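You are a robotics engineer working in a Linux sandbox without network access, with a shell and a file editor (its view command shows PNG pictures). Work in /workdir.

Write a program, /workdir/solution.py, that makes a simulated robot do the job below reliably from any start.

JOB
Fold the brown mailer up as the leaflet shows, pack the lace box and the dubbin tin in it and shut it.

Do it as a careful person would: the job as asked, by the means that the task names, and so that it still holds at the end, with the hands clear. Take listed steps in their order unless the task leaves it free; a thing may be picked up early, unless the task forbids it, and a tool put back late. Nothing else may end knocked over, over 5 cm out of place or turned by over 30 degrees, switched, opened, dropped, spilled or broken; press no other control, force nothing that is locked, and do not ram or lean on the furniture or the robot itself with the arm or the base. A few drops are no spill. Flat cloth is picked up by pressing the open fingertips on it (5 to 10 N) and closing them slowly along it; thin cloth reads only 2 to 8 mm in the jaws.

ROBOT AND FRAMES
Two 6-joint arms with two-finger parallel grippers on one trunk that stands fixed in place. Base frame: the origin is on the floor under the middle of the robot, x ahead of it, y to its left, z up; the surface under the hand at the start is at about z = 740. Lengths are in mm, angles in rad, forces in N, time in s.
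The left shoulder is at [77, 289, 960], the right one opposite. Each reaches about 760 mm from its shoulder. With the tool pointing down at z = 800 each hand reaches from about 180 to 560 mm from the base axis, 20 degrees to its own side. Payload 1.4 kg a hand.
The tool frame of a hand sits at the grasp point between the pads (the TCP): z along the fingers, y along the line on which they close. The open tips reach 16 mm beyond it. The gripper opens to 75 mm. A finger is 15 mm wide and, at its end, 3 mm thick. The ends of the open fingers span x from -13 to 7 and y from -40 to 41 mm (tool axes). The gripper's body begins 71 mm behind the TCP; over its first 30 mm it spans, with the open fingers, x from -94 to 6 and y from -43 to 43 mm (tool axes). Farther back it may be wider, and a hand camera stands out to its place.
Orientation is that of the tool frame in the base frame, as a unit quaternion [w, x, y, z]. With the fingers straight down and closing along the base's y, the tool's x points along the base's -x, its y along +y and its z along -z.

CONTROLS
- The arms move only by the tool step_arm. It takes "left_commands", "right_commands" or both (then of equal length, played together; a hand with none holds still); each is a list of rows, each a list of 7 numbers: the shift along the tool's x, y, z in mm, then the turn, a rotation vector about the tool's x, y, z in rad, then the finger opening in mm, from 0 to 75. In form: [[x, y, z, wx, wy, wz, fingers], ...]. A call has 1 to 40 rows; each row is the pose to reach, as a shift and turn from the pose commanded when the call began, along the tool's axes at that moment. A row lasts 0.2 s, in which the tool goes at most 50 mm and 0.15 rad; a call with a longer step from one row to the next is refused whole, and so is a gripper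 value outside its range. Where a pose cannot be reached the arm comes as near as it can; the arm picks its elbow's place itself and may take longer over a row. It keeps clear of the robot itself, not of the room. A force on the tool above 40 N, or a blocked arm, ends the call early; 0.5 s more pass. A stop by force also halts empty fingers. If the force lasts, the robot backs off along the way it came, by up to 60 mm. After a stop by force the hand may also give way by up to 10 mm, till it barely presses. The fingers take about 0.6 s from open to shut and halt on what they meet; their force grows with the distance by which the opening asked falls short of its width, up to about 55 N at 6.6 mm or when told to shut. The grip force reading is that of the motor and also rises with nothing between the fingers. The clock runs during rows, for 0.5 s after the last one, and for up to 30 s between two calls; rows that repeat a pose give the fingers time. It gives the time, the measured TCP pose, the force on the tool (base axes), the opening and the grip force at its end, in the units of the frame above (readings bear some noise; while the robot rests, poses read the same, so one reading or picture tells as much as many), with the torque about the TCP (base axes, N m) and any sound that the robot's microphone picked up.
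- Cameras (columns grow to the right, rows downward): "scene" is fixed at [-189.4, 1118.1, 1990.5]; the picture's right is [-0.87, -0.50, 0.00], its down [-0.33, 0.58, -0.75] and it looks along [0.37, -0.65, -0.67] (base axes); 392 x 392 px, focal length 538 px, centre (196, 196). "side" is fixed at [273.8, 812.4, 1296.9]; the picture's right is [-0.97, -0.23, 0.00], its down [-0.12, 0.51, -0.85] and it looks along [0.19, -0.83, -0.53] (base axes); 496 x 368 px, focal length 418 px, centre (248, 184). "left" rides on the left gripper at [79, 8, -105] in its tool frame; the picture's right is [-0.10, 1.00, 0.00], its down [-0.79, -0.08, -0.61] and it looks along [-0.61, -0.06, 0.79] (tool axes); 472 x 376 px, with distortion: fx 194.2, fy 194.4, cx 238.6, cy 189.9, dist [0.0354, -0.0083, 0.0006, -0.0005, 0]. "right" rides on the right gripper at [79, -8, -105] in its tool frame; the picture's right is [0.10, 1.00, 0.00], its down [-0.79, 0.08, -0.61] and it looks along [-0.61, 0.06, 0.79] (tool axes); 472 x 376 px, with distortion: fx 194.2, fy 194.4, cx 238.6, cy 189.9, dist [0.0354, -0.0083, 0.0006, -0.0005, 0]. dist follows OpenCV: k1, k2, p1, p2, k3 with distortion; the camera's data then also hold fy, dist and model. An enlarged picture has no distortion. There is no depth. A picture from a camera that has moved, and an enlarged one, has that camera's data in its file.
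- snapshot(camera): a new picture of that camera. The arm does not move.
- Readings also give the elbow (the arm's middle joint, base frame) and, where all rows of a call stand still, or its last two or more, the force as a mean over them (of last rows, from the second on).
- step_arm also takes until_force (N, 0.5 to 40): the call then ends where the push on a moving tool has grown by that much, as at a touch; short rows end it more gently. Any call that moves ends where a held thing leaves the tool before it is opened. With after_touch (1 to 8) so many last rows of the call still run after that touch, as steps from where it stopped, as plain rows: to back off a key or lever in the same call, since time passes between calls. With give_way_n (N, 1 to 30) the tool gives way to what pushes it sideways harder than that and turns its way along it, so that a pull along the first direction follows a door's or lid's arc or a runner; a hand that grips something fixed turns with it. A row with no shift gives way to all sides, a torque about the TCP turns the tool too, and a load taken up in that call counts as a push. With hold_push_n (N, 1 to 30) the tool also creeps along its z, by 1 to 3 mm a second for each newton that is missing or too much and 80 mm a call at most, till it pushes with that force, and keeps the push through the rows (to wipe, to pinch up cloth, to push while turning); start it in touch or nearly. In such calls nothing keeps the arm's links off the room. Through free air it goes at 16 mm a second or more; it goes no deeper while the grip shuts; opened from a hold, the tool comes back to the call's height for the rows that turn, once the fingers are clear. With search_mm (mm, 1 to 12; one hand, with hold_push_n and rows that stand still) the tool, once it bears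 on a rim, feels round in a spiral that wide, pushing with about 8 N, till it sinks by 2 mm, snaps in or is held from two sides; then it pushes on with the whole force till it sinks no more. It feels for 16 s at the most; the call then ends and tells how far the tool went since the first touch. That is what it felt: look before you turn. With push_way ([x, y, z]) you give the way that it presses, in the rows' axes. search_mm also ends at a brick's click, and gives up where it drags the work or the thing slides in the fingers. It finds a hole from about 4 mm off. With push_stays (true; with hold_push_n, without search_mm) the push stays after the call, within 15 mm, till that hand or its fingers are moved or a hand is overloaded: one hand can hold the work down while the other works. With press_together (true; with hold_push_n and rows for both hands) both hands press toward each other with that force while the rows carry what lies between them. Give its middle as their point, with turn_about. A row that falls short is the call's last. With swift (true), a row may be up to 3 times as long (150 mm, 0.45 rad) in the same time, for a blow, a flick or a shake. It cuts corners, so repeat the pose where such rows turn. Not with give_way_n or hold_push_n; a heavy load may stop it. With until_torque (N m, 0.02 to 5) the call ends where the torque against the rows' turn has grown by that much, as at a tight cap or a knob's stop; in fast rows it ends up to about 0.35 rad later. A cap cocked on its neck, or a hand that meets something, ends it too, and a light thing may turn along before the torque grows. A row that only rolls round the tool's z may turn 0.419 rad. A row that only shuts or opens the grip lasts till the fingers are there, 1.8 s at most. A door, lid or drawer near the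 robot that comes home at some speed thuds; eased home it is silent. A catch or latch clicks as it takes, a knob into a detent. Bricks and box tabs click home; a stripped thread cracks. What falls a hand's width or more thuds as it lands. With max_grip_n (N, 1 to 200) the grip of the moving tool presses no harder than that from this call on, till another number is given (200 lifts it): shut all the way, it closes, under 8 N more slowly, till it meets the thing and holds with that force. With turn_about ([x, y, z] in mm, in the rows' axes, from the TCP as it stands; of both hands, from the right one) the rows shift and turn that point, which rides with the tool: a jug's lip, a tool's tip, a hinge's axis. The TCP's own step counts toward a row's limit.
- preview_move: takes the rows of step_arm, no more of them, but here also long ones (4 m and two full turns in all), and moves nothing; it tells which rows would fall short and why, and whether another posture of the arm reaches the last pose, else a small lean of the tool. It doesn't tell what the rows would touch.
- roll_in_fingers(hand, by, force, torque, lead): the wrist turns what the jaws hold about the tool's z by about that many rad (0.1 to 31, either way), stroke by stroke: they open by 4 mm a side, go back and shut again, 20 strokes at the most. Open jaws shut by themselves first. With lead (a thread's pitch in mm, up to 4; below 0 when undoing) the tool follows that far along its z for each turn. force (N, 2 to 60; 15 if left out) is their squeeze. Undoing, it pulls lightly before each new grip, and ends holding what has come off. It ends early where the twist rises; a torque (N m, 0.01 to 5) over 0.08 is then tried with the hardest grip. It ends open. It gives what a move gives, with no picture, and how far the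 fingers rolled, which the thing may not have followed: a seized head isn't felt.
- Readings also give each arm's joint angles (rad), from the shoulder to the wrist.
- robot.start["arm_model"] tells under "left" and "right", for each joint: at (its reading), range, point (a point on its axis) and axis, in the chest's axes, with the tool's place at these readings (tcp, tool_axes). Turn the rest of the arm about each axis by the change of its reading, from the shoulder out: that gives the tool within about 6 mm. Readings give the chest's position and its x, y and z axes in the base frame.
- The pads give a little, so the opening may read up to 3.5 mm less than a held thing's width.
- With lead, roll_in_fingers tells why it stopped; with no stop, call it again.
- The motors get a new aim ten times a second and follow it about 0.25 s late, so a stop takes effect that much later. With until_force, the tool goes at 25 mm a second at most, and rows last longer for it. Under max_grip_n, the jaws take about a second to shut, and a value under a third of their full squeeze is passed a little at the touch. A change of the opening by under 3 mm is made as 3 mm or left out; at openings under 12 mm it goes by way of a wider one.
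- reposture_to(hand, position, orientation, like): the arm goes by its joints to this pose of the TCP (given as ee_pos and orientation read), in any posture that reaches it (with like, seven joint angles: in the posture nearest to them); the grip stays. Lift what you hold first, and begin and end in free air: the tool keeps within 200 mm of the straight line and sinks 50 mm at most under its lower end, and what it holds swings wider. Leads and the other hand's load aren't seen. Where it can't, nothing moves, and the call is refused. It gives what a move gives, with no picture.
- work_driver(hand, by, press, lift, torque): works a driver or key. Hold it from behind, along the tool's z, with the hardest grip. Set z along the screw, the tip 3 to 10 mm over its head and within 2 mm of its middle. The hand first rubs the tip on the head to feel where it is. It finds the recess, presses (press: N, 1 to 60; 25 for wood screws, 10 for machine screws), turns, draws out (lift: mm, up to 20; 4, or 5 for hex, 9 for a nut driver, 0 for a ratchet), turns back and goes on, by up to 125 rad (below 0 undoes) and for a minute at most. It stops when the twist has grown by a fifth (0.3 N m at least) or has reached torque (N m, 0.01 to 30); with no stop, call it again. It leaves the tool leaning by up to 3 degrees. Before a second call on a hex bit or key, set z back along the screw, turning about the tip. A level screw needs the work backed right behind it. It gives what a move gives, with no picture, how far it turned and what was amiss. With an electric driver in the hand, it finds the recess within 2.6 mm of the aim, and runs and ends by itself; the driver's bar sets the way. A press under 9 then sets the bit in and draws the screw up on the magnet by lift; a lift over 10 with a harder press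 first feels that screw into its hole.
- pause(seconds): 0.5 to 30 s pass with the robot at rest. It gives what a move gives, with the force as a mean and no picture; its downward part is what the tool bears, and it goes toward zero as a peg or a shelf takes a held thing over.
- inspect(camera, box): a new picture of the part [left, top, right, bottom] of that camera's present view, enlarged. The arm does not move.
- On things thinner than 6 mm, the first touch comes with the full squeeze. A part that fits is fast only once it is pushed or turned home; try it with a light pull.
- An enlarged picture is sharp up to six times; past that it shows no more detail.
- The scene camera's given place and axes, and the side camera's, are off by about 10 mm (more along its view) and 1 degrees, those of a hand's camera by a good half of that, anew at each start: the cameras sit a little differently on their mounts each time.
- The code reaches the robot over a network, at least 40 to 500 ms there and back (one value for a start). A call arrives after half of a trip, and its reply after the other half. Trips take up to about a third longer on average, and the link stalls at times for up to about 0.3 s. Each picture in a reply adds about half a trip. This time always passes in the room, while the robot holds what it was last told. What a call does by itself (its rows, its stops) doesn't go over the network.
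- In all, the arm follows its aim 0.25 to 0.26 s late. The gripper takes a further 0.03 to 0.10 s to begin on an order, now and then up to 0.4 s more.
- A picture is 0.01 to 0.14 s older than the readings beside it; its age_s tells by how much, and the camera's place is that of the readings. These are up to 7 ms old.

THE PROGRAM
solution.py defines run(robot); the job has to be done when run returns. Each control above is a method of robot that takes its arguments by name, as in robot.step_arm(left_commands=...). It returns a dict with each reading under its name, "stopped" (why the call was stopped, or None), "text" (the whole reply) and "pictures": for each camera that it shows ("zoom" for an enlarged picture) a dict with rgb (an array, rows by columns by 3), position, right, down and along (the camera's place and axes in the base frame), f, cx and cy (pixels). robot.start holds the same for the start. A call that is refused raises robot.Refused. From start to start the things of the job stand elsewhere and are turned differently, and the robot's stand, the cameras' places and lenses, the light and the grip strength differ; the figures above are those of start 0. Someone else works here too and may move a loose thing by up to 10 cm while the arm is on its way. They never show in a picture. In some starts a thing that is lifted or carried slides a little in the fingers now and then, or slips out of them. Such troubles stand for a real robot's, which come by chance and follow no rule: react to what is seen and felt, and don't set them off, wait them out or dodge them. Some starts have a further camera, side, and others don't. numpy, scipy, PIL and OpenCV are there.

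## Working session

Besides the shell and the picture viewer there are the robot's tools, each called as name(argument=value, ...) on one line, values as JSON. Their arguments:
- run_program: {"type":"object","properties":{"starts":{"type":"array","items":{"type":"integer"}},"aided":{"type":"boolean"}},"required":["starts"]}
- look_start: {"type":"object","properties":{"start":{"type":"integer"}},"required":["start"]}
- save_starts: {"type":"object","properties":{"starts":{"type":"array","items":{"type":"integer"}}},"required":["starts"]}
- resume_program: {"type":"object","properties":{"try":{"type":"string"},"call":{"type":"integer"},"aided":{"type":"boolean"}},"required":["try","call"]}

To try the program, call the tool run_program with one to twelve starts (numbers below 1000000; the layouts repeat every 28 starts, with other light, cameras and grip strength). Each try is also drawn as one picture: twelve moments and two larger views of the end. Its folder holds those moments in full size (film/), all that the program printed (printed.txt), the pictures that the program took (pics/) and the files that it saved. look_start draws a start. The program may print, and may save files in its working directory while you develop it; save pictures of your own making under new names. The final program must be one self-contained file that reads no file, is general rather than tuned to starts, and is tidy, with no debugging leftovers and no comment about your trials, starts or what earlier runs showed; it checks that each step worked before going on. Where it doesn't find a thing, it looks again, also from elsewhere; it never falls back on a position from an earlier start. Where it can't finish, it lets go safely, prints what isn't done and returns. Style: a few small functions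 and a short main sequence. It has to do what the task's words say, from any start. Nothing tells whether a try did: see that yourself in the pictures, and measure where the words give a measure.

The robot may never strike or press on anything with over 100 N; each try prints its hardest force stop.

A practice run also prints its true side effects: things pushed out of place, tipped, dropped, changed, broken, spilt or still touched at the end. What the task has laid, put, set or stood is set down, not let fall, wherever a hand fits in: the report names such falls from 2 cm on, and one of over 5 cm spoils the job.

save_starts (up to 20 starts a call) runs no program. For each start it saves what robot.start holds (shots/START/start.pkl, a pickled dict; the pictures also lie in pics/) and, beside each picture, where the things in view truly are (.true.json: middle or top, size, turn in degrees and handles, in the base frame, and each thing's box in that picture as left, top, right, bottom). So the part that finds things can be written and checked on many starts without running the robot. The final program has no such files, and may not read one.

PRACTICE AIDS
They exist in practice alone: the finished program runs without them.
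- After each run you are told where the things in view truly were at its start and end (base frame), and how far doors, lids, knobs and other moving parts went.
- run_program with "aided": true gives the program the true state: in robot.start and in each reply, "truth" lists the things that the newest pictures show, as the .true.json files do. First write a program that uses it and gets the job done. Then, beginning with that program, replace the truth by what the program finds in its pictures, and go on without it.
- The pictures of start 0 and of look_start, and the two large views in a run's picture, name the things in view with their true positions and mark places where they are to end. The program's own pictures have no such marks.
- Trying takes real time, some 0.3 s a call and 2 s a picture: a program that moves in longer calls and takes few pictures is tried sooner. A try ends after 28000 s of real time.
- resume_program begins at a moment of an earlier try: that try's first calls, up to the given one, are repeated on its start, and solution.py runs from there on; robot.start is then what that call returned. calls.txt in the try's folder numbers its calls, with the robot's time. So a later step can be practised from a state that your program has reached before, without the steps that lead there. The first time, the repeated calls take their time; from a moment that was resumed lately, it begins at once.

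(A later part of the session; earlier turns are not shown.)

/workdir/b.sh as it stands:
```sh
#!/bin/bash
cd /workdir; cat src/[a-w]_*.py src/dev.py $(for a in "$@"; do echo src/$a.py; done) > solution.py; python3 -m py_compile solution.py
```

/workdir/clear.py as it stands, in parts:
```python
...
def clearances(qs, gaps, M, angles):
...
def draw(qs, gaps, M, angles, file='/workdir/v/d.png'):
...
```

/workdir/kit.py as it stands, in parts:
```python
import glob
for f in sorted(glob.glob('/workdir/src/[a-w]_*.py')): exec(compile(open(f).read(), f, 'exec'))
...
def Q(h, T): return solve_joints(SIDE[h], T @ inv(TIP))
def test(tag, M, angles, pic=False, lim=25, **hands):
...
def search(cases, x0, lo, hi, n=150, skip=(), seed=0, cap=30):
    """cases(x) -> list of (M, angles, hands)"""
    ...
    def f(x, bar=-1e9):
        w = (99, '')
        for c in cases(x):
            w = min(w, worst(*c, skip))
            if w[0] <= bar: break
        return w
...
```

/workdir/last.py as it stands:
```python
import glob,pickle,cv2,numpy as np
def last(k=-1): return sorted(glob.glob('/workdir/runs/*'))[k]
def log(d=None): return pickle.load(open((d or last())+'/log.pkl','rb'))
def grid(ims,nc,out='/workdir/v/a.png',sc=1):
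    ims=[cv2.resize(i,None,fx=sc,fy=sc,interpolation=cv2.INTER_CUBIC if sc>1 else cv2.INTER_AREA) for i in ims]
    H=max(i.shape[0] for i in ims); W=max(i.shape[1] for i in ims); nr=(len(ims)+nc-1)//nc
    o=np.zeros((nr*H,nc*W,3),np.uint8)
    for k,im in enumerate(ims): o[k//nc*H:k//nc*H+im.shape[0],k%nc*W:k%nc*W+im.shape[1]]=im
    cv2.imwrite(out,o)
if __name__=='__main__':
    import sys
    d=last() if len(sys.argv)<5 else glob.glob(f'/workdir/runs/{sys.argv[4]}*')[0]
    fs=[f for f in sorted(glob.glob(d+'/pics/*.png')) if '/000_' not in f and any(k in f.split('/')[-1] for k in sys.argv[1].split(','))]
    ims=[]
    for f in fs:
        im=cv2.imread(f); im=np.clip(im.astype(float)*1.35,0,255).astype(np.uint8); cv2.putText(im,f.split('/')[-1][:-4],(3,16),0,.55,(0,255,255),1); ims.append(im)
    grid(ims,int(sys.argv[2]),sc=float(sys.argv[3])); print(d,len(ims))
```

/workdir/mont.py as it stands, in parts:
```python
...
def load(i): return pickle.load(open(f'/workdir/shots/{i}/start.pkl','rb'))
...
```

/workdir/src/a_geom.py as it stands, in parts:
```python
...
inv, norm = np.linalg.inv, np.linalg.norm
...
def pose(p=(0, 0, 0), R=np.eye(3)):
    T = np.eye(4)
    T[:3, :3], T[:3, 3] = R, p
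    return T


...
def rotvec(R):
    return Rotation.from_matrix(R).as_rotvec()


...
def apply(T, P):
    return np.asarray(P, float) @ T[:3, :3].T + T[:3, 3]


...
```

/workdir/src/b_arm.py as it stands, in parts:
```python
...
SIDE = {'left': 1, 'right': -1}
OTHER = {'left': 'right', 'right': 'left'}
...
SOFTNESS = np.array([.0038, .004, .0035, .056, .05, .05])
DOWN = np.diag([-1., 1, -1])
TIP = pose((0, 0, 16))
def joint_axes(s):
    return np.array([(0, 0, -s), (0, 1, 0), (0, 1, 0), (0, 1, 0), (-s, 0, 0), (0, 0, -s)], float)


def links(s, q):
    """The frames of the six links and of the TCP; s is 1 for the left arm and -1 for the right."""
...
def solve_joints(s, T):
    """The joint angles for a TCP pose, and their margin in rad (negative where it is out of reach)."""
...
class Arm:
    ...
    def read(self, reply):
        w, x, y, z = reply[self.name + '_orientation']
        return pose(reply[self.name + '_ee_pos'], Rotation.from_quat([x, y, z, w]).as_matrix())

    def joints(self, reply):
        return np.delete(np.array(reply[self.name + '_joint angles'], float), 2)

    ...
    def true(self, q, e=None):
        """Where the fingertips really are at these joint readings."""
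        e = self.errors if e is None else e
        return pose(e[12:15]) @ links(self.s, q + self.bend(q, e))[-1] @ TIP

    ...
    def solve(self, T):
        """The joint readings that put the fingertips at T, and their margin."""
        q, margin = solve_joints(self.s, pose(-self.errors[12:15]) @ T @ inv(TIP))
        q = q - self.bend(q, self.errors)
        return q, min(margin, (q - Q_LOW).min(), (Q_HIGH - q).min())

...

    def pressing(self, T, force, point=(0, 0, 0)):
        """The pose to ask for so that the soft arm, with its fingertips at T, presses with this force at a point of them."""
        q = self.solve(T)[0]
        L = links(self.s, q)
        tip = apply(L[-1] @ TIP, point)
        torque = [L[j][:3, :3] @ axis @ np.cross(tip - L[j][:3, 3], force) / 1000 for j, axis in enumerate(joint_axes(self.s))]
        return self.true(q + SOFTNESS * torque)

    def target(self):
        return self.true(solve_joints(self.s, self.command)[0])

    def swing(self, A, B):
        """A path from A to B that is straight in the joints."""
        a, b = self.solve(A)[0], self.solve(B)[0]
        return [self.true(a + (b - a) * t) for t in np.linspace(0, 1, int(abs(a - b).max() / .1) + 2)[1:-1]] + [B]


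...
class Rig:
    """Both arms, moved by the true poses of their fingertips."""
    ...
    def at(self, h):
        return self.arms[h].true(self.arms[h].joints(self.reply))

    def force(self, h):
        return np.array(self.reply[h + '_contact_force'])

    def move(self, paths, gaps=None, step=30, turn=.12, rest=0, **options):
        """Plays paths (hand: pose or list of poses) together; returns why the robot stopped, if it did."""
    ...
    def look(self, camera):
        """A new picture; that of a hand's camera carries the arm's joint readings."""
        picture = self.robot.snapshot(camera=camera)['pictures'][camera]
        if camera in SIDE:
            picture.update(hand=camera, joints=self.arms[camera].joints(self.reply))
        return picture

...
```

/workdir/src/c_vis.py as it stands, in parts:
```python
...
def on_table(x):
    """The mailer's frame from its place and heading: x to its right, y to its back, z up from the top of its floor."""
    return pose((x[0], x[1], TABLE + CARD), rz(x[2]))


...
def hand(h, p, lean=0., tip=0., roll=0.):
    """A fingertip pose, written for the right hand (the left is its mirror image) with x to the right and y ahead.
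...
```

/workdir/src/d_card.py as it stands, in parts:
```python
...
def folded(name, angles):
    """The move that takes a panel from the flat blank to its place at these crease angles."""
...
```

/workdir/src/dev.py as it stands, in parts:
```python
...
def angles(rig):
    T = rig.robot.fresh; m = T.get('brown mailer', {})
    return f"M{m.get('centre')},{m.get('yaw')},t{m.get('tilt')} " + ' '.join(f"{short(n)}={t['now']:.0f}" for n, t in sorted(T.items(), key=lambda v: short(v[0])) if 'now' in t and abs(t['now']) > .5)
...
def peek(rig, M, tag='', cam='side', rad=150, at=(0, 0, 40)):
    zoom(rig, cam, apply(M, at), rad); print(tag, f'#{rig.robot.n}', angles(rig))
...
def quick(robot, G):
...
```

run_program(starts=[0], aided=true)

```text
start 0: the program ran to its end; ended at 33 s after 15 calls; force stops 0; side effects: mailer is still touched; picture: runs/018_start0/film.png
truly, at the start (base frame, mm): brown mailer middle [411.0, -49.0, 741.0], turned -98.0 degrees; lace box middle [647.0, -268.0, 748.0], turned -96.0 degrees; brown mailer inside top [415.0, -50.0, 743.0], turned -98.0 degrees; dubbin tin middle [428.0, 370.0, 749.0], turned 167.0 degrees; brown mailer left front ear middle [340.0, 84.0, 741.0], turned to -0.0 degrees (shut 90.0, open 0.0); brown mailer left wall top middle [435.0, 114.0, 741.0], turned to 0.0 degrees (shut 90.0, open 0.0); brown mailer left outer wall middle [430.0, 80.0, 741.0], turned to -0.0 degrees (shut 90.0, open 0.0); brown mailer left inner wall middle [440.0, 148.0, 741.0], turned to 0.0 degrees (shut 90.0, open 0.0); brown mailer front wall middle [322.0, -36.0, 741.0], turned to 0.0 degrees (shut 90.0, open 0.0); brown mailer left back ear middle [517.0, 58.0, 741.0], turned to 0.0 degrees (shut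 90.0, open 0.0); brown mailer back wall middle [501.0, -62.0, 741.0], turned to -0.0 degrees (shut 90.0, open 0.0); brown mailer right front ear middle [305.0, -156.0, 741.0], turned to -0.0 degrees (shut 90.0, open 0.0); brown mailer right inner wall middle [382.0, -246.0, 741.0], turned to 0.0 degrees (shut 90.0, open 0.0); brown mailer left lid wing middle [605.0, 34.0, 741.0], turned to 0.0 degrees (shut 90.0, open 0.0); brown mailer right outer wall middle [392.0, -178.0, 741.0], turned to -0.0 degrees (shut 90.0, open 0.0); brown mailer right wall top middle [387.0, -212.0, 741.0], turned to 0.0 degrees (shut 90.0, open 0.0)
truly, at the end (base frame, mm): brown mailer middle [411.0, -48.0, 741.0], turned -98.0 degrees; lace box middle [647.0, -268.0, 748.0], turned -96.0 degrees; brown mailer inside top [415.0, -49.0, 743.0], turned -98.0 degrees; dubbin tin middle [428.0, 370.0, 749.0], turned 167.0 degrees; brown mailer back wall middle [500.0, -61.0, 741.0], turned to 0.0 degrees (shut 90.0, open 0.0); brown mailer front wall middle [321.0, -35.0, 744.0], turned to 4.5 degrees (shut 90.0, open 0.0); brown mailer left front ear middle [340.0, 85.0, 744.0], turned to 0.0 degrees (shut 90.0, open 0.0); brown mailer left outer wall middle [429.0, 81.0, 742.0], turned to 0.0 degrees (shut 90.0, open 0.0); brown mailer left back ear middle [516.0, 59.0, 742.0], turned to 0.0 degrees (shut 90.0, open 0.0); brown mailer right outer wall middle [392.0, -177.0, 741.0], turned to 0.0 degrees (shut 90.0, open 0.0); brown mailer right back ear middle [481.0, -181.0, 742.0], turned to 0.0 degrees (shut 90.0, open 0.0); brown mailer left wall top middle [434.0, 115.0, 742.0], turned to -0.0 degrees (shut 90.0, open 0.0); brown mailer lid middle [588.0, -74.0, 741.0], turned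 to -0.0 degrees (shut 90.0, open 0.0); brown mailer right front ear middle [305.0, -155.0, 744.0], turned to 0.0 degrees (shut 90.0, open 0.0); brown mailer right wall top middle [387.0, -211.0, 742.0], turned to -0.0 degrees (shut 90.0, open 0.0); brown mailer left lid wing middle [605.0, 35.0, 742.0], turned to 0.0 degrees (shut 90.0, open 0.0)
truly, parts that move: brown mailer left front ear turns from 90 (shut) to 0 (open) degrees: -0 at the start, -0 to -0 on the way, 0 at the end; brown mailer left wall top turns from 90 (shut) to 0 (open) degrees: 0 at the start, 0 to 0 on the way, -0 at the end; brown mailer left outer wall turns from 90 (shut) to 0 (open) degrees: -0 at the start, -0 to -0 on the way, 0 at the end; brown mailer left inner wall turns from 90 (shut) to 0 (open) degrees: 0 at the start, 0 to 0 on the way, -0 at the end; brown mailer front wall turns from 90 (shut) to 0 (open) degrees: 0 at the start, 0 to 20.7 on the way, 4.5 at the end; brown mailer left back ear turns from 90 (shut) to 0 (open) degrees: 0 at the start, 0 to 0 on the way, 0 at the end; brown mailer back wall turns from 90 (shut) to 0 (open) degrees: -0 at the start, -0 to -0 on the way, 0 at the end; brown mailer right front ear turns from 90 (shut) to 0 (open) degrees: -0 at the start, -0 to -0 on the way, 0 at the end
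hold #3 r p[-23.6  16.2  -4.7] e[-19.7 -17.7  43. ] F[ 5.8  3.2 27.8] g0.0

-- (-5, 5, 90) 18
down [ -54.4 -129.5   -0.1] [ 0.  -0.8  6.3] tip5 | push [ -55.  -115.3    0.9] [ -2.2 -13.4  -0.1] tip6 | 5 [ -54.8 -114.8    4.7] [ -0.9 -13.7  -2.4] tip6 | 10 [ -54.9 -114.8    7.9] [ -1.4 -12.   -2.7] tip6 | 16 [ -55.3 -114.7   11.8] [ -1.5 -12.7  -1.9] tip6 | 24 [ -54.6 -112.8   19.6] [ -2.5 -12.6  -2.3] tip5 |   # 12 left hand out of reach, approached as far as the arm can: row 4 (row 4: the arm would meet the other arm; short by 3.0 mm and 0.0 rad)
32 [ -54.9 -111.5   23.2] [ -3.3 -11.6  -0.6] tip5 | M[411.0, -48.0, 741.0],-98.0,t0 fw=21
M[411.0, -48.0, 741.0],-98.0,t0 fw=4
```

```bash
cd /workdir
cat > t2.py <<'EOF'
from kit import *
import last
L = last.log(); M = L['M']
for e in L['log']:
    if 'cmd' in e and e['n'] in (10, 11, 12):
        qs = {h: solve_joints(SIDE[h], e['cmd'][h])[0] for h in SIDE}
        for tag, q in (('cmd', qs), ('act', {h: np.delete(np.array(e['r'][h + '_joint angles']), 2) for h in SIDE})):
            d = clearances(q, dict(left=75, right=0), M, {})
            print(e['n'], tag, ' '.join(f'{k}={v:.0f}' for k, v in sorted(d.items(), key=lambda kv: kv[1]) if k[0] == 'L' and v < 60))
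draw(qs, dict(left=75, right=0), M, {})
EOF
python3 t2.py
```

```text
10 cmd Lfinger-Rbody=41 Lwrist-Rwrist=49 Lfinger-Rfinger=57 Lfinger-Rcam=60
10 act Lfinger-Rcam=39 Lbody-Rcam=45 Lfinger-Rbody=58
11 cmd Lfinger-Rbody=42 Lwrist-Rwrist=46 Lfinger-Rfinger=60
11 act Lfinger-Rcam=38 Lbody-Rcam=46 Lfinger-Rbody=56
12 cmd Lwrist-Rwrist=43 Lfinger-Rbody=44
12 act Lfinger-Rcam=39 Lbody-Rcam=46 Lfinger-Rbody=55
```

```bash
cd /workdir && cat > src/x5.py <<'EOF'
def main(robot, G):
    rig = Rig(robot); rng = np.random.default_rng(1); M = on_table([380, 0, -90]); out = []
    rig.move({h: rig.arms[h].swing(rig.at(h), M @ hand(h, (200, -20, 130), 15, 0, 30)) for h in SIDE}, {h: 0 for h in SIDE})
    t0 = time.time()
    for k in range(2000):
        if len(out) >= 260: break
        a = {h: (rng.uniform(0, 50), rng.uniform(-25, 40), rng.uniform(-30, 140)) for h in SIDE}
        p = {h: (rng.uniform(-70, 50), rng.uniform(30, 110)) for h in SIDE}; x0 = rng.uniform(-60, 60); gap = {h: int(rng.choice([0, 75])) for h in SIDE}
        rows = {h: [M @ hand(h, (d + x0 * SIDE[h], *p[h]), *a[h]) @ inv(TIP) for d in np.arange(180, -41, -6)] for h in SIDE}
        n = min(next((i for i, T in enumerate(rows[h]) if solve_joints(SIDE[h], T)[1] < .1), 99) for h in SIDE)
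        if n < 30: continue
        cmd = {h + '_commands': [np.r_[T[:3, 3], rotvec(T[:3, :3]), gap[h]].tolist() for T in [inv(rig.arms[h].command) @ T for T in rows[h][:n]]] for h in SIDE}
        r = robot.robot.preview_move(**cmd)
        out.append((rows, gap, r['text']))
        if len(out) < 3: print(r.keys(), r['text'][:900])
    pickle.dump(out, open('probe.pkl', 'wb')); print(len(out), time.time() - t0)
EOF
./b.sh x5
```

```text
(no output)
```

run_program(starts=[0])

```text
start 0: the program ran to its end; ended at 26 s after 261 calls; force stops 0; side effects: none; picture: runs/019_start0/film.png
truly, at the start (base frame, mm): brown mailer middle [411.0, -49.0, 741.0], turned -98.0 degrees; lace box middle [647.0, -268.0, 748.0], turned -96.0 degrees; brown mailer inside top [415.0, -50.0, 743.0], turned -98.0 degrees; dubbin tin middle [428.0, 370.0, 749.0], turned 167.0 degrees; brown mailer left front ear middle [340.0, 84.0, 741.0], turned to -0.0 degrees (shut 90.0, open 0.0); brown mailer left wall top middle [435.0, 114.0, 741.0], turned to 0.0 degrees (shut 90.0, open 0.0); brown mailer left outer wall middle [430.0, 80.0, 741.0], turned to -0.0 degrees (shut 90.0, open 0.0); brown mailer left inner wall middle [440.0, 148.0, 741.0], turned to 0.0 degrees (shut 90.0, open 0.0); brown mailer front wall middle [322.0, -36.0, 741.0], turned to 0.0 degrees (shut 90.0, open 0.0); brown mailer left back ear middle [517.0, 58.0, 741.0], turned to 0.0 degrees (shut 90.0, open 0.0); brown mailer back wall middle [501.0, -62.0, 741.0], turned to -0.0 degrees (shut 90.0, open 0.0); brown mailer right front ear middle [305.0, -156.0, 741.0], turned to -0.0 degrees (shut 90.0, open 0.0); brown mailer right inner wall middle [382.0, -246.0, 741.0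], turned to 0.0 degrees (shut 90.0, open 0.0); brown mailer left lid wing middle [605.0, 34.0, 741.0], turned to 0.0 degrees (shut 90.0, open 0.0); brown mailer right outer wall middle [392.0, -178.0, 741.0], turned to -0.0 degrees (shut 90.0, open 0.0); brown mailer right wall top middle [387.0, -212.0, 741.0], turned to 0.0 degrees (shut 90.0, open 0.0)
truly, at the end (base frame, mm): brown mailer middle [411.0, -49.0, 741.0], turned -98.0 degrees; lace box middle [647.0, -268.0, 748.0], turned -96.0 degrees; brown mailer inside top [415.0, -50.0, 743.0], turned -98.0 degrees; dubbin tin middle [428.0, 370.0, 749.0], turned 167.0 degrees; brown mailer right wall top middle [387.0, -212.0, 741.0], turned to 0.0 degrees (shut 90.0, open 0.0); brown mailer right outer wall middle [392.0, -178.0, 741.0], turned to -0.0 degrees (shut 90.0, open 0.0); brown mailer right inner wall middle [382.0, -246.0, 741.0], turned to 0.0 degrees (shut 90.0, open 0.0); brown mailer right front ear middle [305.0, -156.0, 741.0], turned to -0.0 degrees (shut 90.0, open 0.0); brown mailer left inner wall middle [440.0, 148.0, 741.0], turned to 0.0 degrees (shut 90.0, open 0.0); brown mailer left wall top middle [435.0, 114.0, 741.0], turned to 0.0 degrees (shut 90.0, open 0.0); brown mailer right back ear middle [482.0, -182.0, 741.0], turned to 0.0 degrees (shut 90.0, open 0.0); brown mailer left front ear middle [340.0, 84.0, 741.0], turned to -0.0 degrees (shut 90.0, open 0.0); brown mailer left outer wall middle [430.0, 80.0, 741.0], turned to -0.0 degrees (shut 90.0, open 0.0); brown mailer front wall middle [322.0, -36.0, 741.0], turned to 0.0 degrees (shut 90.0, open 0.0); brown mailer back wall middle [501.0, -62.0, 741.0], turned to -0.0 degrees (shut 90.0, open 0.0); brown mailer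 left back ear middle [517.0, 58.0, 741.0], turned to 0.0 degrees (shut 90.0, open 0.0)
truly, parts that move: brown mailer left front ear turns from 90 (shut) to 0 (open) degrees: -0 at the start, -0 to -0 on the way, -0 at the end; brown mailer left wall top turns from 90 (shut) to 0 (open) degrees: 0 at the start, 0 to 0 on the way, 0 at the end; brown mailer left outer wall turns from 90 (shut) to 0 (open) degrees: -0 at the start, -0 to -0 on the way, -0 at the end; brown mailer left inner wall turns from 90 (shut) to 0 (open) degrees: 0 at the start, 0 to 0 on the way, 0 at the end; brown mailer front wall turns from 90 (shut) to 0 (open) degrees: 0 at the start, 0 to 0 on the way, 0 at the end; brown mailer left back ear turns from 90 (shut) to 0 (open) degrees: 0 at the start, 0 to 0 on the way, 0 at the end; brown mailer back wall turns from 90 (shut) to 0 (open) degrees: -0 at the start, -0 to -0 on the way, -0 at the end; brown mailer right front ear turns from 90 (shut) to 0 (open) degrees: -0 at the start, -0 to -0 on the way, -0 at the end
dict_keys(['stopped', 'text', 'every row is in reach', 'pictures']) every row is in reach
dict_keys(['stopped', 'text', 'every row is in reach', 'pictures']) every row is in reach
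260 62.09257888793945
```

```bash
cd /workdir && python3 - <<'EOF'
import pickle,collections,re
o=pickle.load(open('runs/019_start0/probe.pkl','rb'))
c=collections.Counter(re.sub(r'[\d.]+','#',t)[:260] for *_,t in o)
for k,v in c.most_common(6): print(v,k)
print([t for *_,t in o if 'other' in t][:2])
EOF
```

```text
178 every row is in reach
58 left hand would fall short: row # (row #: the arm would meet the other arm; short by # mm and # rad; another posture of the arm reaches the last pose)
15 right hand would fall short: row # (row #: the arm would meet the other arm; short by # mm and # rad; another posture of the arm reaches the last pose)
2 left hand would fall short: row # (row #: the arm would meet the other arm; short by # mm and # rad; no clear posture reaches the last pose from here; it does with the tool turned by [-#, #, -#] rad about the base axes)
2 left hand would fall short: row # (row #: the arm would meet the other arm; short by # mm and # rad; no clear posture reaches the last pose from here; it does with the tool turned by [#, -#, #] rad about the base axes)
1 left hand would fall short: row #, #, #, #, #, #, #, #, #, #, #, #, #, #, #, #, #, #, #, #, #, #, #, #, #, #, #, #, #, #, #, #, #, #, #, #, # (row #: the arm would meet the robot's body; short by # mm and # rad; no clear posture reaches the last pose from here
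['left hand would fall short: row 16 (row 16: the arm would meet the other arm; short by 6.0 mm and 0.0 rad; no clear posture reaches the last pose from here; it does with the tool turned by [-0.175, 0.192, -0.035] rad about the base axes)', 'left hand would fall short: row 29 (row 29: the arm would meet the other arm; short by 5.0 mm and 0.0 rad; another posture of the arm reaches the last pose)']
```

```bash
cd /workdir && cat > t2.py <<'EOF'
from kit import *
import re
o=pickle.load(open('runs/019_start0/probe.pkl','rb')); M = on_table([380, 0, -90])
park={h:Q(h,M @ hand(h, (200, -20, 130), 15, 0, 30))[0] for h in SIDE}
n=0
for rows,gap,t in o:
    m=re.match(r'(\w+) hand would fall short: row (\d+) \(row \d+: the arm would meet the other arm; short by ([\d.]+)',t)
    if not m: continue
    h,k=m[1],int(m[2])-1
    qs={g:solve_joints(SIDE[g],rows[g][k])[0] for g in SIDE}
    s=''
    for q,gp in ((qs,gap),({**park,h:qs[h]},{h:gap[h],OTHER[h]:0})):
        d=clearances(q,gp,None,{}); s+=' || '+' '.join(f'{k}={v:.0f}' for k, v in sorted([kv for kv in d.items() if kv[0][0]=='L'], key=lambda kv: kv[1])[:2])
    print(h,k,m[3],s); n+=1
    if n>24: break
EOF
python3 t2.py
```

```text
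Traceback (most recent call last):
  File "/workdir/t2.py", line 3, in <module>
    o=pickle.load(open('runs/019_start0/probe.pkl','rb')); M = on_table([380, 0, -90])
      ^^^^^^
NameError: name 'pickle' is not defined. Did you forget to import 'pickle'?
```

```bash
cd /workdir && sed -i 's/^import glob/import glob, pickle/' kit.py && python3 t2.py
```

```text
left 15 6.0  || Lfinger-Rfinger=1 Lbody-Rfinger=2 || Lfinger-Rfinger=inf Lfinger-Rbody=inf
left 28 5.0  || Lfinger-Rfinger=1 Lbody-Rbody=1 || Lfinger-Rfinger=inf Lfinger-Rbody=inf
right 28 6.0  || Lwrist-Rbody=4 Lbody-Rfinger=12 || Lfinger-Rfinger=inf Lfinger-Rbody=inf
right 32 7.0  || Lwrist-Rcam=1 Lbody-Rbody=1 || Lfinger-Rfinger=inf Lfinger-Rbody=inf
right 35 5.0  || Lcam-Rfinger=0 Lbody-Rfinger=2 || Lfinger-Rfinger=inf Lfinger-Rbody=inf
left 23 6.0  || Lfinger-Rfinger=1 Lbody-Rbody=1 || Lfinger-Rfinger=inf Lfinger-Rbody=inf
left 35 5.0  || Lfinger-Rfinger=1 Lbody-Rfinger=1 || Lfinger-Rfinger=inf Lfinger-Rbody=inf
left 32 6.0  || Lfinger-Rfinger=1 Lbody-Rfinger=1 || Lfinger-Rfinger=inf Lfinger-Rbody=inf
left 23 6.0  || Lfinger-Rfinger=1 Lbody-Rfinger=1 || Lfinger-Rfinger=inf Lfinger-Rbody=inf
left 29 5.0  || Lbody-Rbody=1 Lfinger-Rfinger=2 || Lfinger-Rfinger=inf Lfinger-Rbody=inf
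left 27 5.0  || Lfinger-Rfinger=1 Lbody-Rbody=2 || Lfinger-Rfinger=inf Lfinger-Rbody=inf
left 23 4.0  || Lfinger-Rwrist=2 Lbody-Rwrist=4 || Lfinger-Rfinger=inf Lfinger-Rbody=inf
left 25 6.0  || Lbody-Rfinger=1 Lbody-Rbody=2 || Lfinger-Rfinger=inf Lfinger-Rbody=inf
left 30 3.0  || Lfinger-Rfinger=1 Lbody-Rfinger=2 || Lfinger-Rfinger=inf Lfinger-Rbody=inf
left 32 6.0  || Lfinger-Rbody=0 Lbody-Rfinger=1 || Lfinger-Rfinger=inf Lfinger-Rbody=inf
left 31 5.0  || Lfinger-Rfinger=1 Lbody-Rbody=1 || Lfinger-Rfinger=inf Lfinger-Rbody=inf
left 27 3.0  || Lfinger-Rfinger=1 Lbody-Rfinger=1 || Lfinger-Rfinger=inf Lfinger-Rbody=inf
right 24 5.0  || Lfinger-Rfinger=0 Lbody-Rbody=1 || Lfinger-Rfinger=inf Lfinger-Rbody=inf
left 28 5.0  || Lfinger-Rfinger=1 Lbody-Rfinger=2 || Lfinger-Rfinger=inf Lfinger-Rbody=inf
left 35 4.0  || Lfinger-Rbody=0 Lbody-Rwrist=2 || Lfinger-Rfinger=inf Lfinger-Rbody=inf
left 27 6.0  || Lbody-Rbody=1 Lwrist-Rfinger=1 || Lfinger-Rfinger=inf Lfinger-Rbody=inf
right 30 6.0  || Lfinger-Rbody=0 Lbody-Rbody=1 || Lfinger-Rfinger=inf Lfinger-Rbody=inf
left 33 4.0  || Lfinger-Rbody=1 Lbody-Rbody=2 || Lfinger-Rfinger=inf Lfinger-Rbody=inf
left 21 4.0  || Lwrist-Rwrist=14 Lfinger-Rbody=27 || Lfinger-Rfinger=inf Lfinger-Rbody=inf
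right 22 6.0  || Lfinger-Rfinger=1 Lbody-Rbody=2 || Lfinger-Rfinger=inf Lfinger-Rbody=inf
```

```bash
cd /workdir && cat > t2.py <<'EOF'
from kit import *
import re, last
L = last.log('runs/018_start0'); e=[e for e in L['log'] if e['n']==12][0]
c = {h: solve_joints(SIDE[h], e['cmd'][h])[0] for h in SIDE}; a={h: np.delete(np.array(e['r'][h + '_joint angles']), 2) for h in SIDE}
for q in (dict(left=c['left'],right=a['right']),dict(left=a['left'],right=c['right'])):
    d = clearances(q, dict(left=75, right=0), None, {}); print(' '.join(f'{k}={v:.0f}' for k, v in sorted(d.items(), key=lambda kv: kv[1]) if k[0] == 'L' and v < 60))
o=pickle.load(open('runs/019_start0/probe.pkl','rb'))
def seg(p,q,r,s):
    t=np.linspace(0,1,25)[:,None]; return norm((p+(q-p)*t)[:,None]-(r+(s-r)*t)[None],axis=2).min()
def feats(qs):
    S={}
    for h in SIDE:
        Lk=links(SIDE[h],qs[h]); T=Lk[-1]@TIP
        S[h]=dict(fore=(Lk[2][:3,3],Lk[3][:3,3]),l4=(Lk[3][:3,3],Lk[4][:3,3]),j5=(apply(Lk[3],(-60,0,74)),Lk[4][:3,3]),mot=(Lk[4][:3,3],apply(T,(-44,0,-105))),fin=(apply(T,(-44,0,-95)),T[:3,3]))
    return {tuple(sorted((a,b)))+(a,):seg(*S['left'][a],*S['right'][b]) for a in S['left'] for b in S['right']}
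ok=[];bad=[]
for rows,gap,t in o:
    m=re.search(r'row (\d+): the arm would meet the other arm',t)
    if not m and 'every' not in t: continue
    n=min(next((i for i, T in enumerate(rows[h]) if solve_joints(SIDE[h], T)[1] < .1), len(rows[h])) for h in SIDE)
    k=int(m[1])-1 if m else n
    F=[feats({g:solve_joints(SIDE[g],rows[g][i])[0] for g in SIDE}) for i in range(max(0,k-6),min(k+1,n))]
    if m: bad.append(F.pop())
    ok+=F
for k in ok[0]: print(k, 'min ok %.0f'%min(f[k] for f in ok), 'p2 %.0f'%np.percentile([f[k] for f in ok],2), 'bad', np.percentile([f[k] for f in bad],[0,25,50,100]))
print(feats(c))
EOF
python3 t2.py
```

```text
Lfinger-Rbody=26 Lfinger-Rfinger=32 Lfinger-Rcam=35 Lbody-Rcam=42 Lwrist-Rwrist=48
Lwrist-Rwrist=56
('fore', 'fore', 'fore') min ok 5 p2 25 bad [114.5 151.2 166.  236.9]
('fore', 'l4', 'fore') min ok 6 p2 31 bad [114.5 140.3 157.8 231.1]
('fore', 'j5', 'fore') min ok 2 p2 41 bad [ 77.8 110.4 149.7 235.3]
('fore', 'mot', 'fore') min ok 42 p2 65 bad [112.6 150.5 162.  228. ]
('fin', 'fore', 'fore') min ok 83 p2 110 bad [114.8 175.9 188.9 273.5]
('fore', 'l4', 'l4') min ok 10 p2 30 bad [102.  142.9 157.1 221.5]
('l4', 'l4', 'l4') min ok 4 p2 25 bad [102.  127.4 132.9 191.2]
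('j5', 'l4', 'l4') min ok 1 p2 18 bad [ 70.1  91.6 120.7 191.2]
('l4', 'mot', 'l4') min ok 1 p2 26 bad [ 86.9 111.5 124.3 179.2]
('fin', 'l4', 'l4') min ok 37 p2 57 bad [ 85.7 115.3 133.  216.8]
('fore', 'j5', 'j5') min ok 5 p2 43 bad [ 84.4 110.6 149.3 198.6]
('j5', 'l4', 'j5') min ok 1 p2 20 bad [ 69.2  97.7 118.9 165.3]
('j5', 'j5', 'j5') min ok 0 p2 17 bad [ 60.9  71.2  78.8 142. ]
('j5', 'mot', 'j5') min ok 1 p2 18 bad [ 68.7  90.9 111.1 178.3]
('fin', 'j5', 'j5') min ok 21 p2 54 bad [ 80.  104.5 124.1 216.8]
('fore', 'mot', 'mot') min ok 25 p2 61 bad [104.3 144.6 164.6 221.2]
('l4', 'mot', 'mot') min ok 3 p2 22 bad [ 91.8 110.2 124.2 172. ]
('j5', 'mot', 'mot') min ok 1 p2 15 bad [ 67.6  92.  105.7 172. ]
('mot', 'mot', 'mot') min ok 1 p2 11 bad [ 43.9  72.5  84.2 138.8]
('fin', 'mot', 'mot') min ok 3 p2 21 bad [ 22.6  61.2  78.8 151.9]
('fin', 'fore', 'fin') min ok 73 p2 103 bad [118.5 161.6 189.5 244.1]
('fin', 'l4', 'fin') min ok 17 p2 48 bad [ 90.  110.6 130.5 181.8]
('fin', 'j5', 'fin') min ok 8 p2 40 bad [ 78.5  97.1 121.2 181.8]
('fin', 'mot', 'fin') min ok 1 p2 14 bad [ 19.2  64.1  79.6 127.2]
('fin', 'fin', 'fin') min ok 1 p2 4 bad [  4.1  33.6  56.2 125.4]
{('fore', 'fore', 'fore'): np.float64(156.05932338565734), ('fore', 'l4', 'fore'): np.float64(251.7437971969491), ('fore', 'j5', 'fore'): np.float64(289.63774493472386), ('fore', 'mot', 'fore'): np.float64(289.63774493472386), ('fin', 'fore', 'fore'): np.float64(320.8857101275147), ('fore', 'l4', 'l4'): np.float64(143.7724231191709), ('l4', 'l4', 'l4'): np.float64(216.85316221463899), ('j5', 'l4', 'l4'): np.float64(238.45566092111002), ('l4', 'mot', 'l4'): np.float64(238.45566092111002), ('fin', 'l4', 'l4'): np.float64(258.15042487726646), ('fore', 'j5', 'j5'): np.float64(84.99871557754871), ('j5', 'l4',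 'j5'): np.float64(174.3082497956191), ('j5', 'j5', 'j5'): np.float64(205.27512444411352), ('j5', 'mot', 'j5'): np.float64(205.27512444411352), ('fin', 'j5', 'j5'): np.float64(243.20214399364454), ('fore', 'mot', 'mot'): np.float64(143.87982576465345), ('l4', 'mot', 'mot'): np.float64(190.77541186392637), ('j5', 'mot', 'mot'): np.float64(193.13087974038496), ('mot', 'mot', 'mot'): np.float64(187.99362448769713), ('fin', 'mot', 'mot'): np.float64(192.2299871981361), ('fin', 'fore', 'fin'): np.float64(163.60005072561415), ('fin', 'l4', 'fin'): np.float64(182.87537737957035), ('fin', 'j5', 'fin'): np.float64(182.87537737957035), ('fin', 'mot', 'fin'): np.float64(144.4390747397926), ('fin', 'fin', 'fin'): np.float64(112.38137423380012)}
```

```bash
cd /workdir
cat > src/x4.py <<'EOF'
def main(robot, G):
    rig, M = quick(robot, G); h, o = 'left', 'right'
    def H(h, p, a, F=(0, 0, 0), c=(0, 0, 0)): return rig.arms[h].pressing(M @ hand(h, p, *a) @ pose(-np.array(c)), M[:3, :3] @ (np.array(F) * [-SIDE[h], 1, 1]), c)
    def hold(p, b, N):
        rig.move({o: [H(o, (*p[:2], 20), b), H(o, p, b, (0, 0, -1))]}, rest=1); rig.move({o: H(o, p, b, (0, 0, -N))}, step=3, rest=1)
    p, b = (-10, 20, .5), (35, -26, 37); hold(p, b, 26)
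    y0, L, x, c = -59, 62.7, 55, (0, -37.5, 0)
    def P(): return apply(inv(M) @ rig.at(h), c)
    def rep(tag, look=True):
        if look: rig.look(h)
        T = inv(M) @ rig.at(h); print(tag, P(), M[:3, :3].T @ rig.force(h), angles(rig) if look else '')
    def arc(d, r, F, a): b = np.radians(d); return H(h, (x, y0 - r * np.cos(b), z0 + r * np.sin(b)), a, (0, F * np.cos(b), 0 - F * np.sin(b)), c)
    rig.move({h: rig.arms[h].swing(rig.at(h), H(h, (x, y0 - L - 8, 60), (0, 7, 90), c=c))}, {h: 75})
    for a, F, top in (((-3, 5, 90), 18, 30), ((0, 30, 90), 9, 50)):
        rig.move({h: [H(h, (x, y0 - L - 6, 30), a, c=c), H(h, (x, y0 - L - 6, 8), a, c=c)]})
        rig.move({h: H(h, (x, y0 - L - 6, -3), a, c=c)}, step=4, rest=1); rep('down')
        z0 = P()[2]
        rig.move({h: [H(h, (x, y0 - L, z0), a, (0, 4, -1), c), H(h, (x, y0 - L, z0), a, (0, F, -2), c)]}, step=3, rest=1); rep('push')
        rig.move({h: [arc(d, L, F, a) for d in np.arange(5, top + 1, 5)]}, step=1.5); rep('up')
        if top < 40: rig.move({h: [H(h, (x, y0 - L - 12, P()[2]), a, c=c)]})
    rig.move({h: [arc(45, 48, 0, a)]}, step=2); rep('in')
    c = (0, -15, 0); rig.move({h: [arc(30, 48, 0, a)]}, {h: 30}, step=8, rest=2); rep('narrow')
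    rig.move({o: [H(o, p, b), H(o, (*p[:2], 20), b)]}, step=10); hold((60, 10, .5), (35, -10, 20), 20)
    for top in (60, 90, 110, 125, 140, 155):
        rig.move({h: [arc(d, 50, 0, a) for d in np.arange(40, top + 1, 5)]}, step=10, rest=1); rep(f'top{top}')
        rig.move({h: [arc(d, 50, 0, a) for d in np.arange(top, top * .55 - 12, -5)]}, step=10); rep('back')
    robot.pause(seconds=20); rep('wait'); peek(rig, M)
EOF
./b.sh x4
```

```text
(no output)
```

run_program(starts=[0], aided=true)

```text
start 0: the program ran to its end; ended at 120 s after 53 calls; force stops 0; side effects: mailer is still touched; picture: runs/020_start0/film.png
truly, at the start (base frame, mm): brown mailer middle [411.0, -49.0, 741.0], turned -98.0 degrees; lace box middle [647.0, -268.0, 748.0], turned -96.0 degrees; brown mailer inside top [415.0, -50.0, 743.0], turned -98.0 degrees; dubbin tin middle [428.0, 370.0, 749.0], turned 167.0 degrees; brown mailer left front ear middle [340.0, 84.0, 741.0], turned to -0.0 degrees (shut 90.0, open 0.0); brown mailer left wall top middle [435.0, 114.0, 741.0], turned to 0.0 degrees (shut 90.0, open 0.0); brown mailer left outer wall middle [430.0, 80.0, 741.0], turned to -0.0 degrees (shut 90.0, open 0.0); brown mailer left inner wall middle [440.0, 148.0, 741.0], turned to 0.0 degrees (shut 90.0, open 0.0); brown mailer front wall middle [322.0, -36.0, 741.0], turned to 0.0 degrees (shut 90.0, open 0.0); brown mailer left back ear middle [517.0, 58.0, 741.0], turned to 0.0 degrees (shut 90.0, open 0.0); brown mailer back wall middle [501.0, -62.0, 741.0], turned to -0.0 degrees (shut 90.0, open 0.0); brown mailer right front ear middle [305.0, -156.0, 741.0], turned to -0.0 degrees (shut 90.0, open 0.0); brown mailer right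 inner wall middle [382.0, -246.0, 741.0], turned to 0.0 degrees (shut 90.0, open 0.0); brown mailer left lid wing middle [605.0, 34.0, 741.0], turned to 0.0 degrees (shut 90.0, open 0.0); brown mailer right outer wall middle [392.0, -178.0, 741.0], turned to -0.0 degrees (shut 90.0, open 0.0); brown mailer right wall top middle [387.0, -212.0, 741.0], turned to 0.0 degrees (shut 90.0, open 0.0)
truly, at the end (base frame, mm): brown mailer middle [427.0, -47.0, 741.0], turned -104.0 degrees; lace box middle [647.0, -268.0, 748.0], turned -96.0 degrees; brown mailer inside top [431.0, -48.0, 743.0], turned -104.0 degrees; dubbin tin middle [428.0, 370.0, 749.0], turned 167.0 degrees; brown mailer right outer wall middle [396.0, -173.0, 742.0], turned to 0.3 degrees (shut 90.0, open 0.0); brown mailer front wall middle [342.0, -26.0, 754.0], turned to 22.8 degrees (shut 90.0, open 0.0); brown mailer right wall top middle [387.0, -207.0, 742.0], turned to 0.0 degrees (shut 90.0, open 0.0); brown mailer left front ear middle [372.0, 91.0, 753.0], turned to -0.0 degrees (shut 90.0, open 0.0); brown mailer right back ear middle [485.0, -186.0, 742.0], turned to 0.3 degrees (shut 90.0, open 0.0); brown mailer right front ear middle [314.0, -144.0, 753.0], turned to -0.0 degrees (shut 90.0, open 0.0); brown mailer back wall middle [515.0, -69.0, 741.0], turned to -0.0 degrees (shut 90.0, open 0.0); brown mailer right inner wall middle [379.0, -240.0, 742.0], turned to -0.0 degrees (shut 90.0, open 0.0); brown mailer left outer wall middle [459.0, 79.0, 742.0], turned to 0.0 degrees (shut 90.0, open 0.0); brown mailer left wall top middle [467.0, 113.0, 742.0], turned to -0.0 degrees (shut 90.0, open 0.0); brown mailer right lid wing middle [575.0, -198.0, 742.0], turned to 0.0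 degrees (shut 90.0, open 0.0); brown mailer lid middle [601.0, -90.0, 742.0], turned to 0.1 degrees (shut 90.0, open 0.0)
truly, parts that move: brown mailer left front ear turns from 90 (shut) to 0 (open) degrees: -0 at the start, -0 to -0 on the way, -0 at the end; brown mailer left wall top turns from 90 (shut) to 0 (open) degrees: 0 at the start, 0 to 0 on the way, -0 at the end; brown mailer left outer wall turns from 90 (shut) to 0 (open) degrees: -0 at the start, -0 to 0.1 on the way, 0 at the end; brown mailer left inner wall turns from 90 (shut) to 0 (open) degrees: 0 at the start, 0 to 0 on the way, -0 at the end; brown mailer front wall turns from 90 (shut) to 0 (open) degrees: 0 at the start, 0 to 49.2 on the way, 22.8 at the end; brown mailer left back ear turns from 90 (shut) to 0 (open) degrees: 0 at the start, 0 to 0 on the way, 0 at the end; brown mailer back wall turns from 90 (shut) to 0 (open) degrees: -0 at the start, -0 to 1.7 on the way, -0 at the end; brown mailer right front ear turns from 90 (shut) to 0 (open) degrees: -0 at the start, -0 to -0 on the way, -0 at the end
down [ -55.4 -129.2   -0.5] [-1.2 -1.4  7.1] M[411.0, -48.0, 741.0],-98.0,t0 
push [ -55.1 -115.3    0.8] [ -2.7 -13.4  -1. ] M[411.0, -48.0, 741.0],-98.0,t0 fw=1
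up [ -55.1 -111.4   23.3] [ -2.2 -12.1  -2.3] M[411.0, -48.0, 741.0],-98.0,t0 fw=21
down [ -56.4 -127.5    0.8] [ 1.6 -3.6 13. ] M[411.0, -48.0, 741.0],-98.0,t0 fw=4
push [ -53.7 -116.     2.5] [-0.1 -4.9  0.1] M[411.0, -48.0, 741.0],-98.0,t0 fw=7
up [ -54.8 -103.1   41.6] [ 0.1 -2.6 -4.1] M[411.0, -48.0, 741.0],-98.0,t0 fw=42
in [ -56.4 -107.1   29.9] [-0.3 -3.7  0.3] M[411.0, -47.0, 741.0],-98.0,t0 fw=34
narrow [ -56.3 -105.5   23. ] [ 0.8 -0.5 -0.2] M[411.0, -47.0, 741.0],-99.0,t0 fw=33
top60 [-58.2 -94.7  37.6] [-1.2 -3.5 -2.9] M[420.0, -48.0, 741.0],-100.0,t0 fw=39
back [ -55.2 -106.4   20.8] [ 0.6 -0.4  0.7] M[420.0, -48.0, 741.0],-100.0,t0 fw=22
top90 [-64.3 -75.4  44.7] [-2.2 -6.6  1.6] M[427.0, -47.0, 741.0],-104.0,t0 fw=49
back [-54.5 -98.6  33.7] [ 0.  -0.2  0.9] M[427.0, -47.0, 741.0],-104.0,t0 fw=23
top110 [-55.2 -42.1  48.1] [-0.9 -1.   0.7] M[427.0, -47.0, 741.0],-104.0,t0 fw=23
back [-55.8 -91.5  37.5] [1.  1.5 0. ] M[427.0, -47.0, 741.0],-104.0,t0 fw=23
top125 [-55.6 -30.7  42.3] [-0.8 -0.8  0.3] M[427.0, -47.0, 741.0],-104.0,t0 fw=23
back [-56.4 -85.   42.1] [0.8 0.4 0. ] M[427.0, -47.0, 741.0],-104.0,t0 fw=23
top140 [-57.3 -21.3  32.7] [-1.  -0.8  0.8] M[427.0, -47.0, 741.0],-104.0,t0 fw=23
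back [-56.  -76.4  46.1] [ 1.4  0.9 -1.7] M[427.0, -47.0, 741.0],-104.0,t0 fw=23
top155 [-57.4 -14.6  22.5] [-1.7 -0.4  0.2] M[427.0, -47.0, 741.0],-104.0,t0 fw=23
back [-56.2 -72.4  47.8] [ 0.9  1.  -0.4] M[427.0, -47.0, 741.0],-104.0,t0 fw=23
wait [-56.2 -72.4  47.8] [ 0.9  1.  -0.4] M[427.0, -47.0, 741.0],-104.0,t0 fw=23
 #53 M[427.0, -47.0, 741.0],-104.0,t0 fw=23
```

```bash
cd /workdir
python3 - <<'EOF'
s=open('/workdir/src/b_arm.py').read()
a=s.index('    def pressing('); b=s.index('    def target(')
s=s[:a]+'''    def torques(self, q, force, point=(0, 0, 0)):
        L = links(self.s, q)
        tip = apply(L[-1] @ TIP, point)
        return np.array([L[j][:3, :3] @ axis @ np.cross(tip - L[j][:3, 3], force) for j, axis in enumerate(joint_axes(self.s))]) / 1000

    def pressing(self, T, force, point=(0, 0, 0)):
        """The pose to ask for so that the soft arm, with its fingertips at T, presses with this force at a point of them."""
        q = self.solve(T)[0]
        return self.true(q + SOFTNESS * self.torques(q, force, point))

'''+s[b:]
s=s.replace('''        return self.arms[h].true(self.arms[h].joints(self.reply))
''','''        arm, q = self.arms[h], self.arms[h].joints(self.reply)
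        return arm.true(q + FLEX * arm.torques(q, self.force(h)))
''')
s=s.replace("DOWN = np.diag","FLEX = np.radians([.05, .05, .05, .4, .4, .4])\nDOWN = np.diag")
open('/workdir/src/b_arm.py','w').write(s)
EOF
cat > t1.py <<'EOF'
from kit import *
M = on_table([411, -49, -98])
for d in (45, 90, 135, 165):
  for a in ((20, 30, 90), (30, 30, 60), (30,30,20)):
    b = np.radians(d); r=50
    test(f'{d} {a}', M, {'front': d}, left=((50, -59 - r * np.cos(b)+10, -3 + r * np.sin(b)), a, 0), right=((-10, 20, 0), (35, -26, 37), 0), lim=45)
EOF
python3 t1.py
```

```text
45 (20, 30, 90) l0.70 r0.49 lfinger-front=3 rfinger-table=15 lfinger-left front ear=29 rbody-table=33
45 (30, 30, 60) l0.64 r0.49 lfinger-front=1 rfinger-table=15 lfinger-left front ear=25 rbody-table=33
45 (30, 30, 20) l0.68 r0.49 lfinger-front=1 rfinger-table=15 lfinger-left front ear=18 rbody-table=33 lbody-left front ear=41
90 (20, 30, 90) l0.83 r0.49 lfinger-front=-0 rfinger-table=15 lfinger-left front ear=30 rbody-table=33 rcam-front=45
90 (30, 30, 60) l0.78 r0.49 lfinger-front=-1 rfinger-table=15 lfinger-left front ear=21 rbody-table=33 rcam-front=45
90 (30, 30, 20) l0.83 r0.49 lfinger-front=-1 rfinger-table=15 lfinger-left front ear=16 rbody-table=33 lbody-left front ear=39 rcam-front=45
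135 (20, 30, 90) l0.94 r0.49 lfinger-front=2 rfinger-table=15 rcam-right front ear=31 rcam-front=31 lfinger-left front ear=32 rbody-table=33
135 (30, 30, 60) l0.91 r0.49 lfinger-front=-0 rfinger-table=15 lfinger-left front ear=23 rcam-right front ear=31 rcam-front=31 rbody-table=33
135 (30, 30, 20) l0.96 r0.49 lfinger-front=1 rfinger-table=15 lfinger-left front ear=22 rcam-right front ear=31 rcam-front=31 rbody-table=33
165 (20, 30, 90) l0.98 r0.49 lfinger-front=6 rfinger-table=15 rfinger-front=16 lfinger-table=27 lfinger-left front ear=33 rbody-table=33
165 (30, 30, 60) l0.96 r0.49 lfinger-front=4 rfinger-table=15 rfinger-front=16 lfinger-table=25 lfinger-left front ear=27 rbody-table=33
165 (30, 30, 20) l1.01 r0.49 lfinger-front=3 rfinger-table=15 rfinger-front=16 lfinger-left front ear=24 lfinger-table=25 rbody-table=33
```

```bash
cd /workdir && python3 - <<'EOF'
s=open('src/x4.py').read()
a=s.index("        if top < 40")
s=s[:a]+'''        rig.move({h: [H(h, (x, y0 - L - 12, P()[2]), a, c=c)]})
    c = (0, 0, 0); a = (15, 33, 90)
    rig.move({h: H(h, (x, -140, 20), a)}, {h: 0}, rest=3); rep('shut')
    rig.move({h: [H(h, (x, -135, 4), a), H(h, (x, -108, 4), a)]}, step=8); rep('in')
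    def at(d, F):
        X = folded('front', {'front': d}); return H(h, apply(X, (x, -59 - 47, -5.5)), a, X[:3, 2] * F)
    def angle(): p = P(); v = np.array([-59 - p[1], p[2] + 1.5]); return np.degrees(np.arctan2(v[1], v[0]) + np.arcsin(4 / norm(v)))
    lo = 10
    for top in (60, 90, 110, 125, 140, 155):
        rig.move({h: [at(d, 6) for d in np.arange(lo, top + 1, 5)]}, step=8, rest=1); rep(f'top{top} {angle():.0f}')
        lo = top * .55 - 15
        rig.move({h: [at(d, 0) for d in np.arange(top, lo, -5)]}, step=10); rep(f'back {angle():.0f}')
    robot.pause(seconds=20); rep('wait'); peek(rig, M)
'''
open('src/x4.py','w').write(s)
EOF
./b.sh x4
```

```text
(no output)
```

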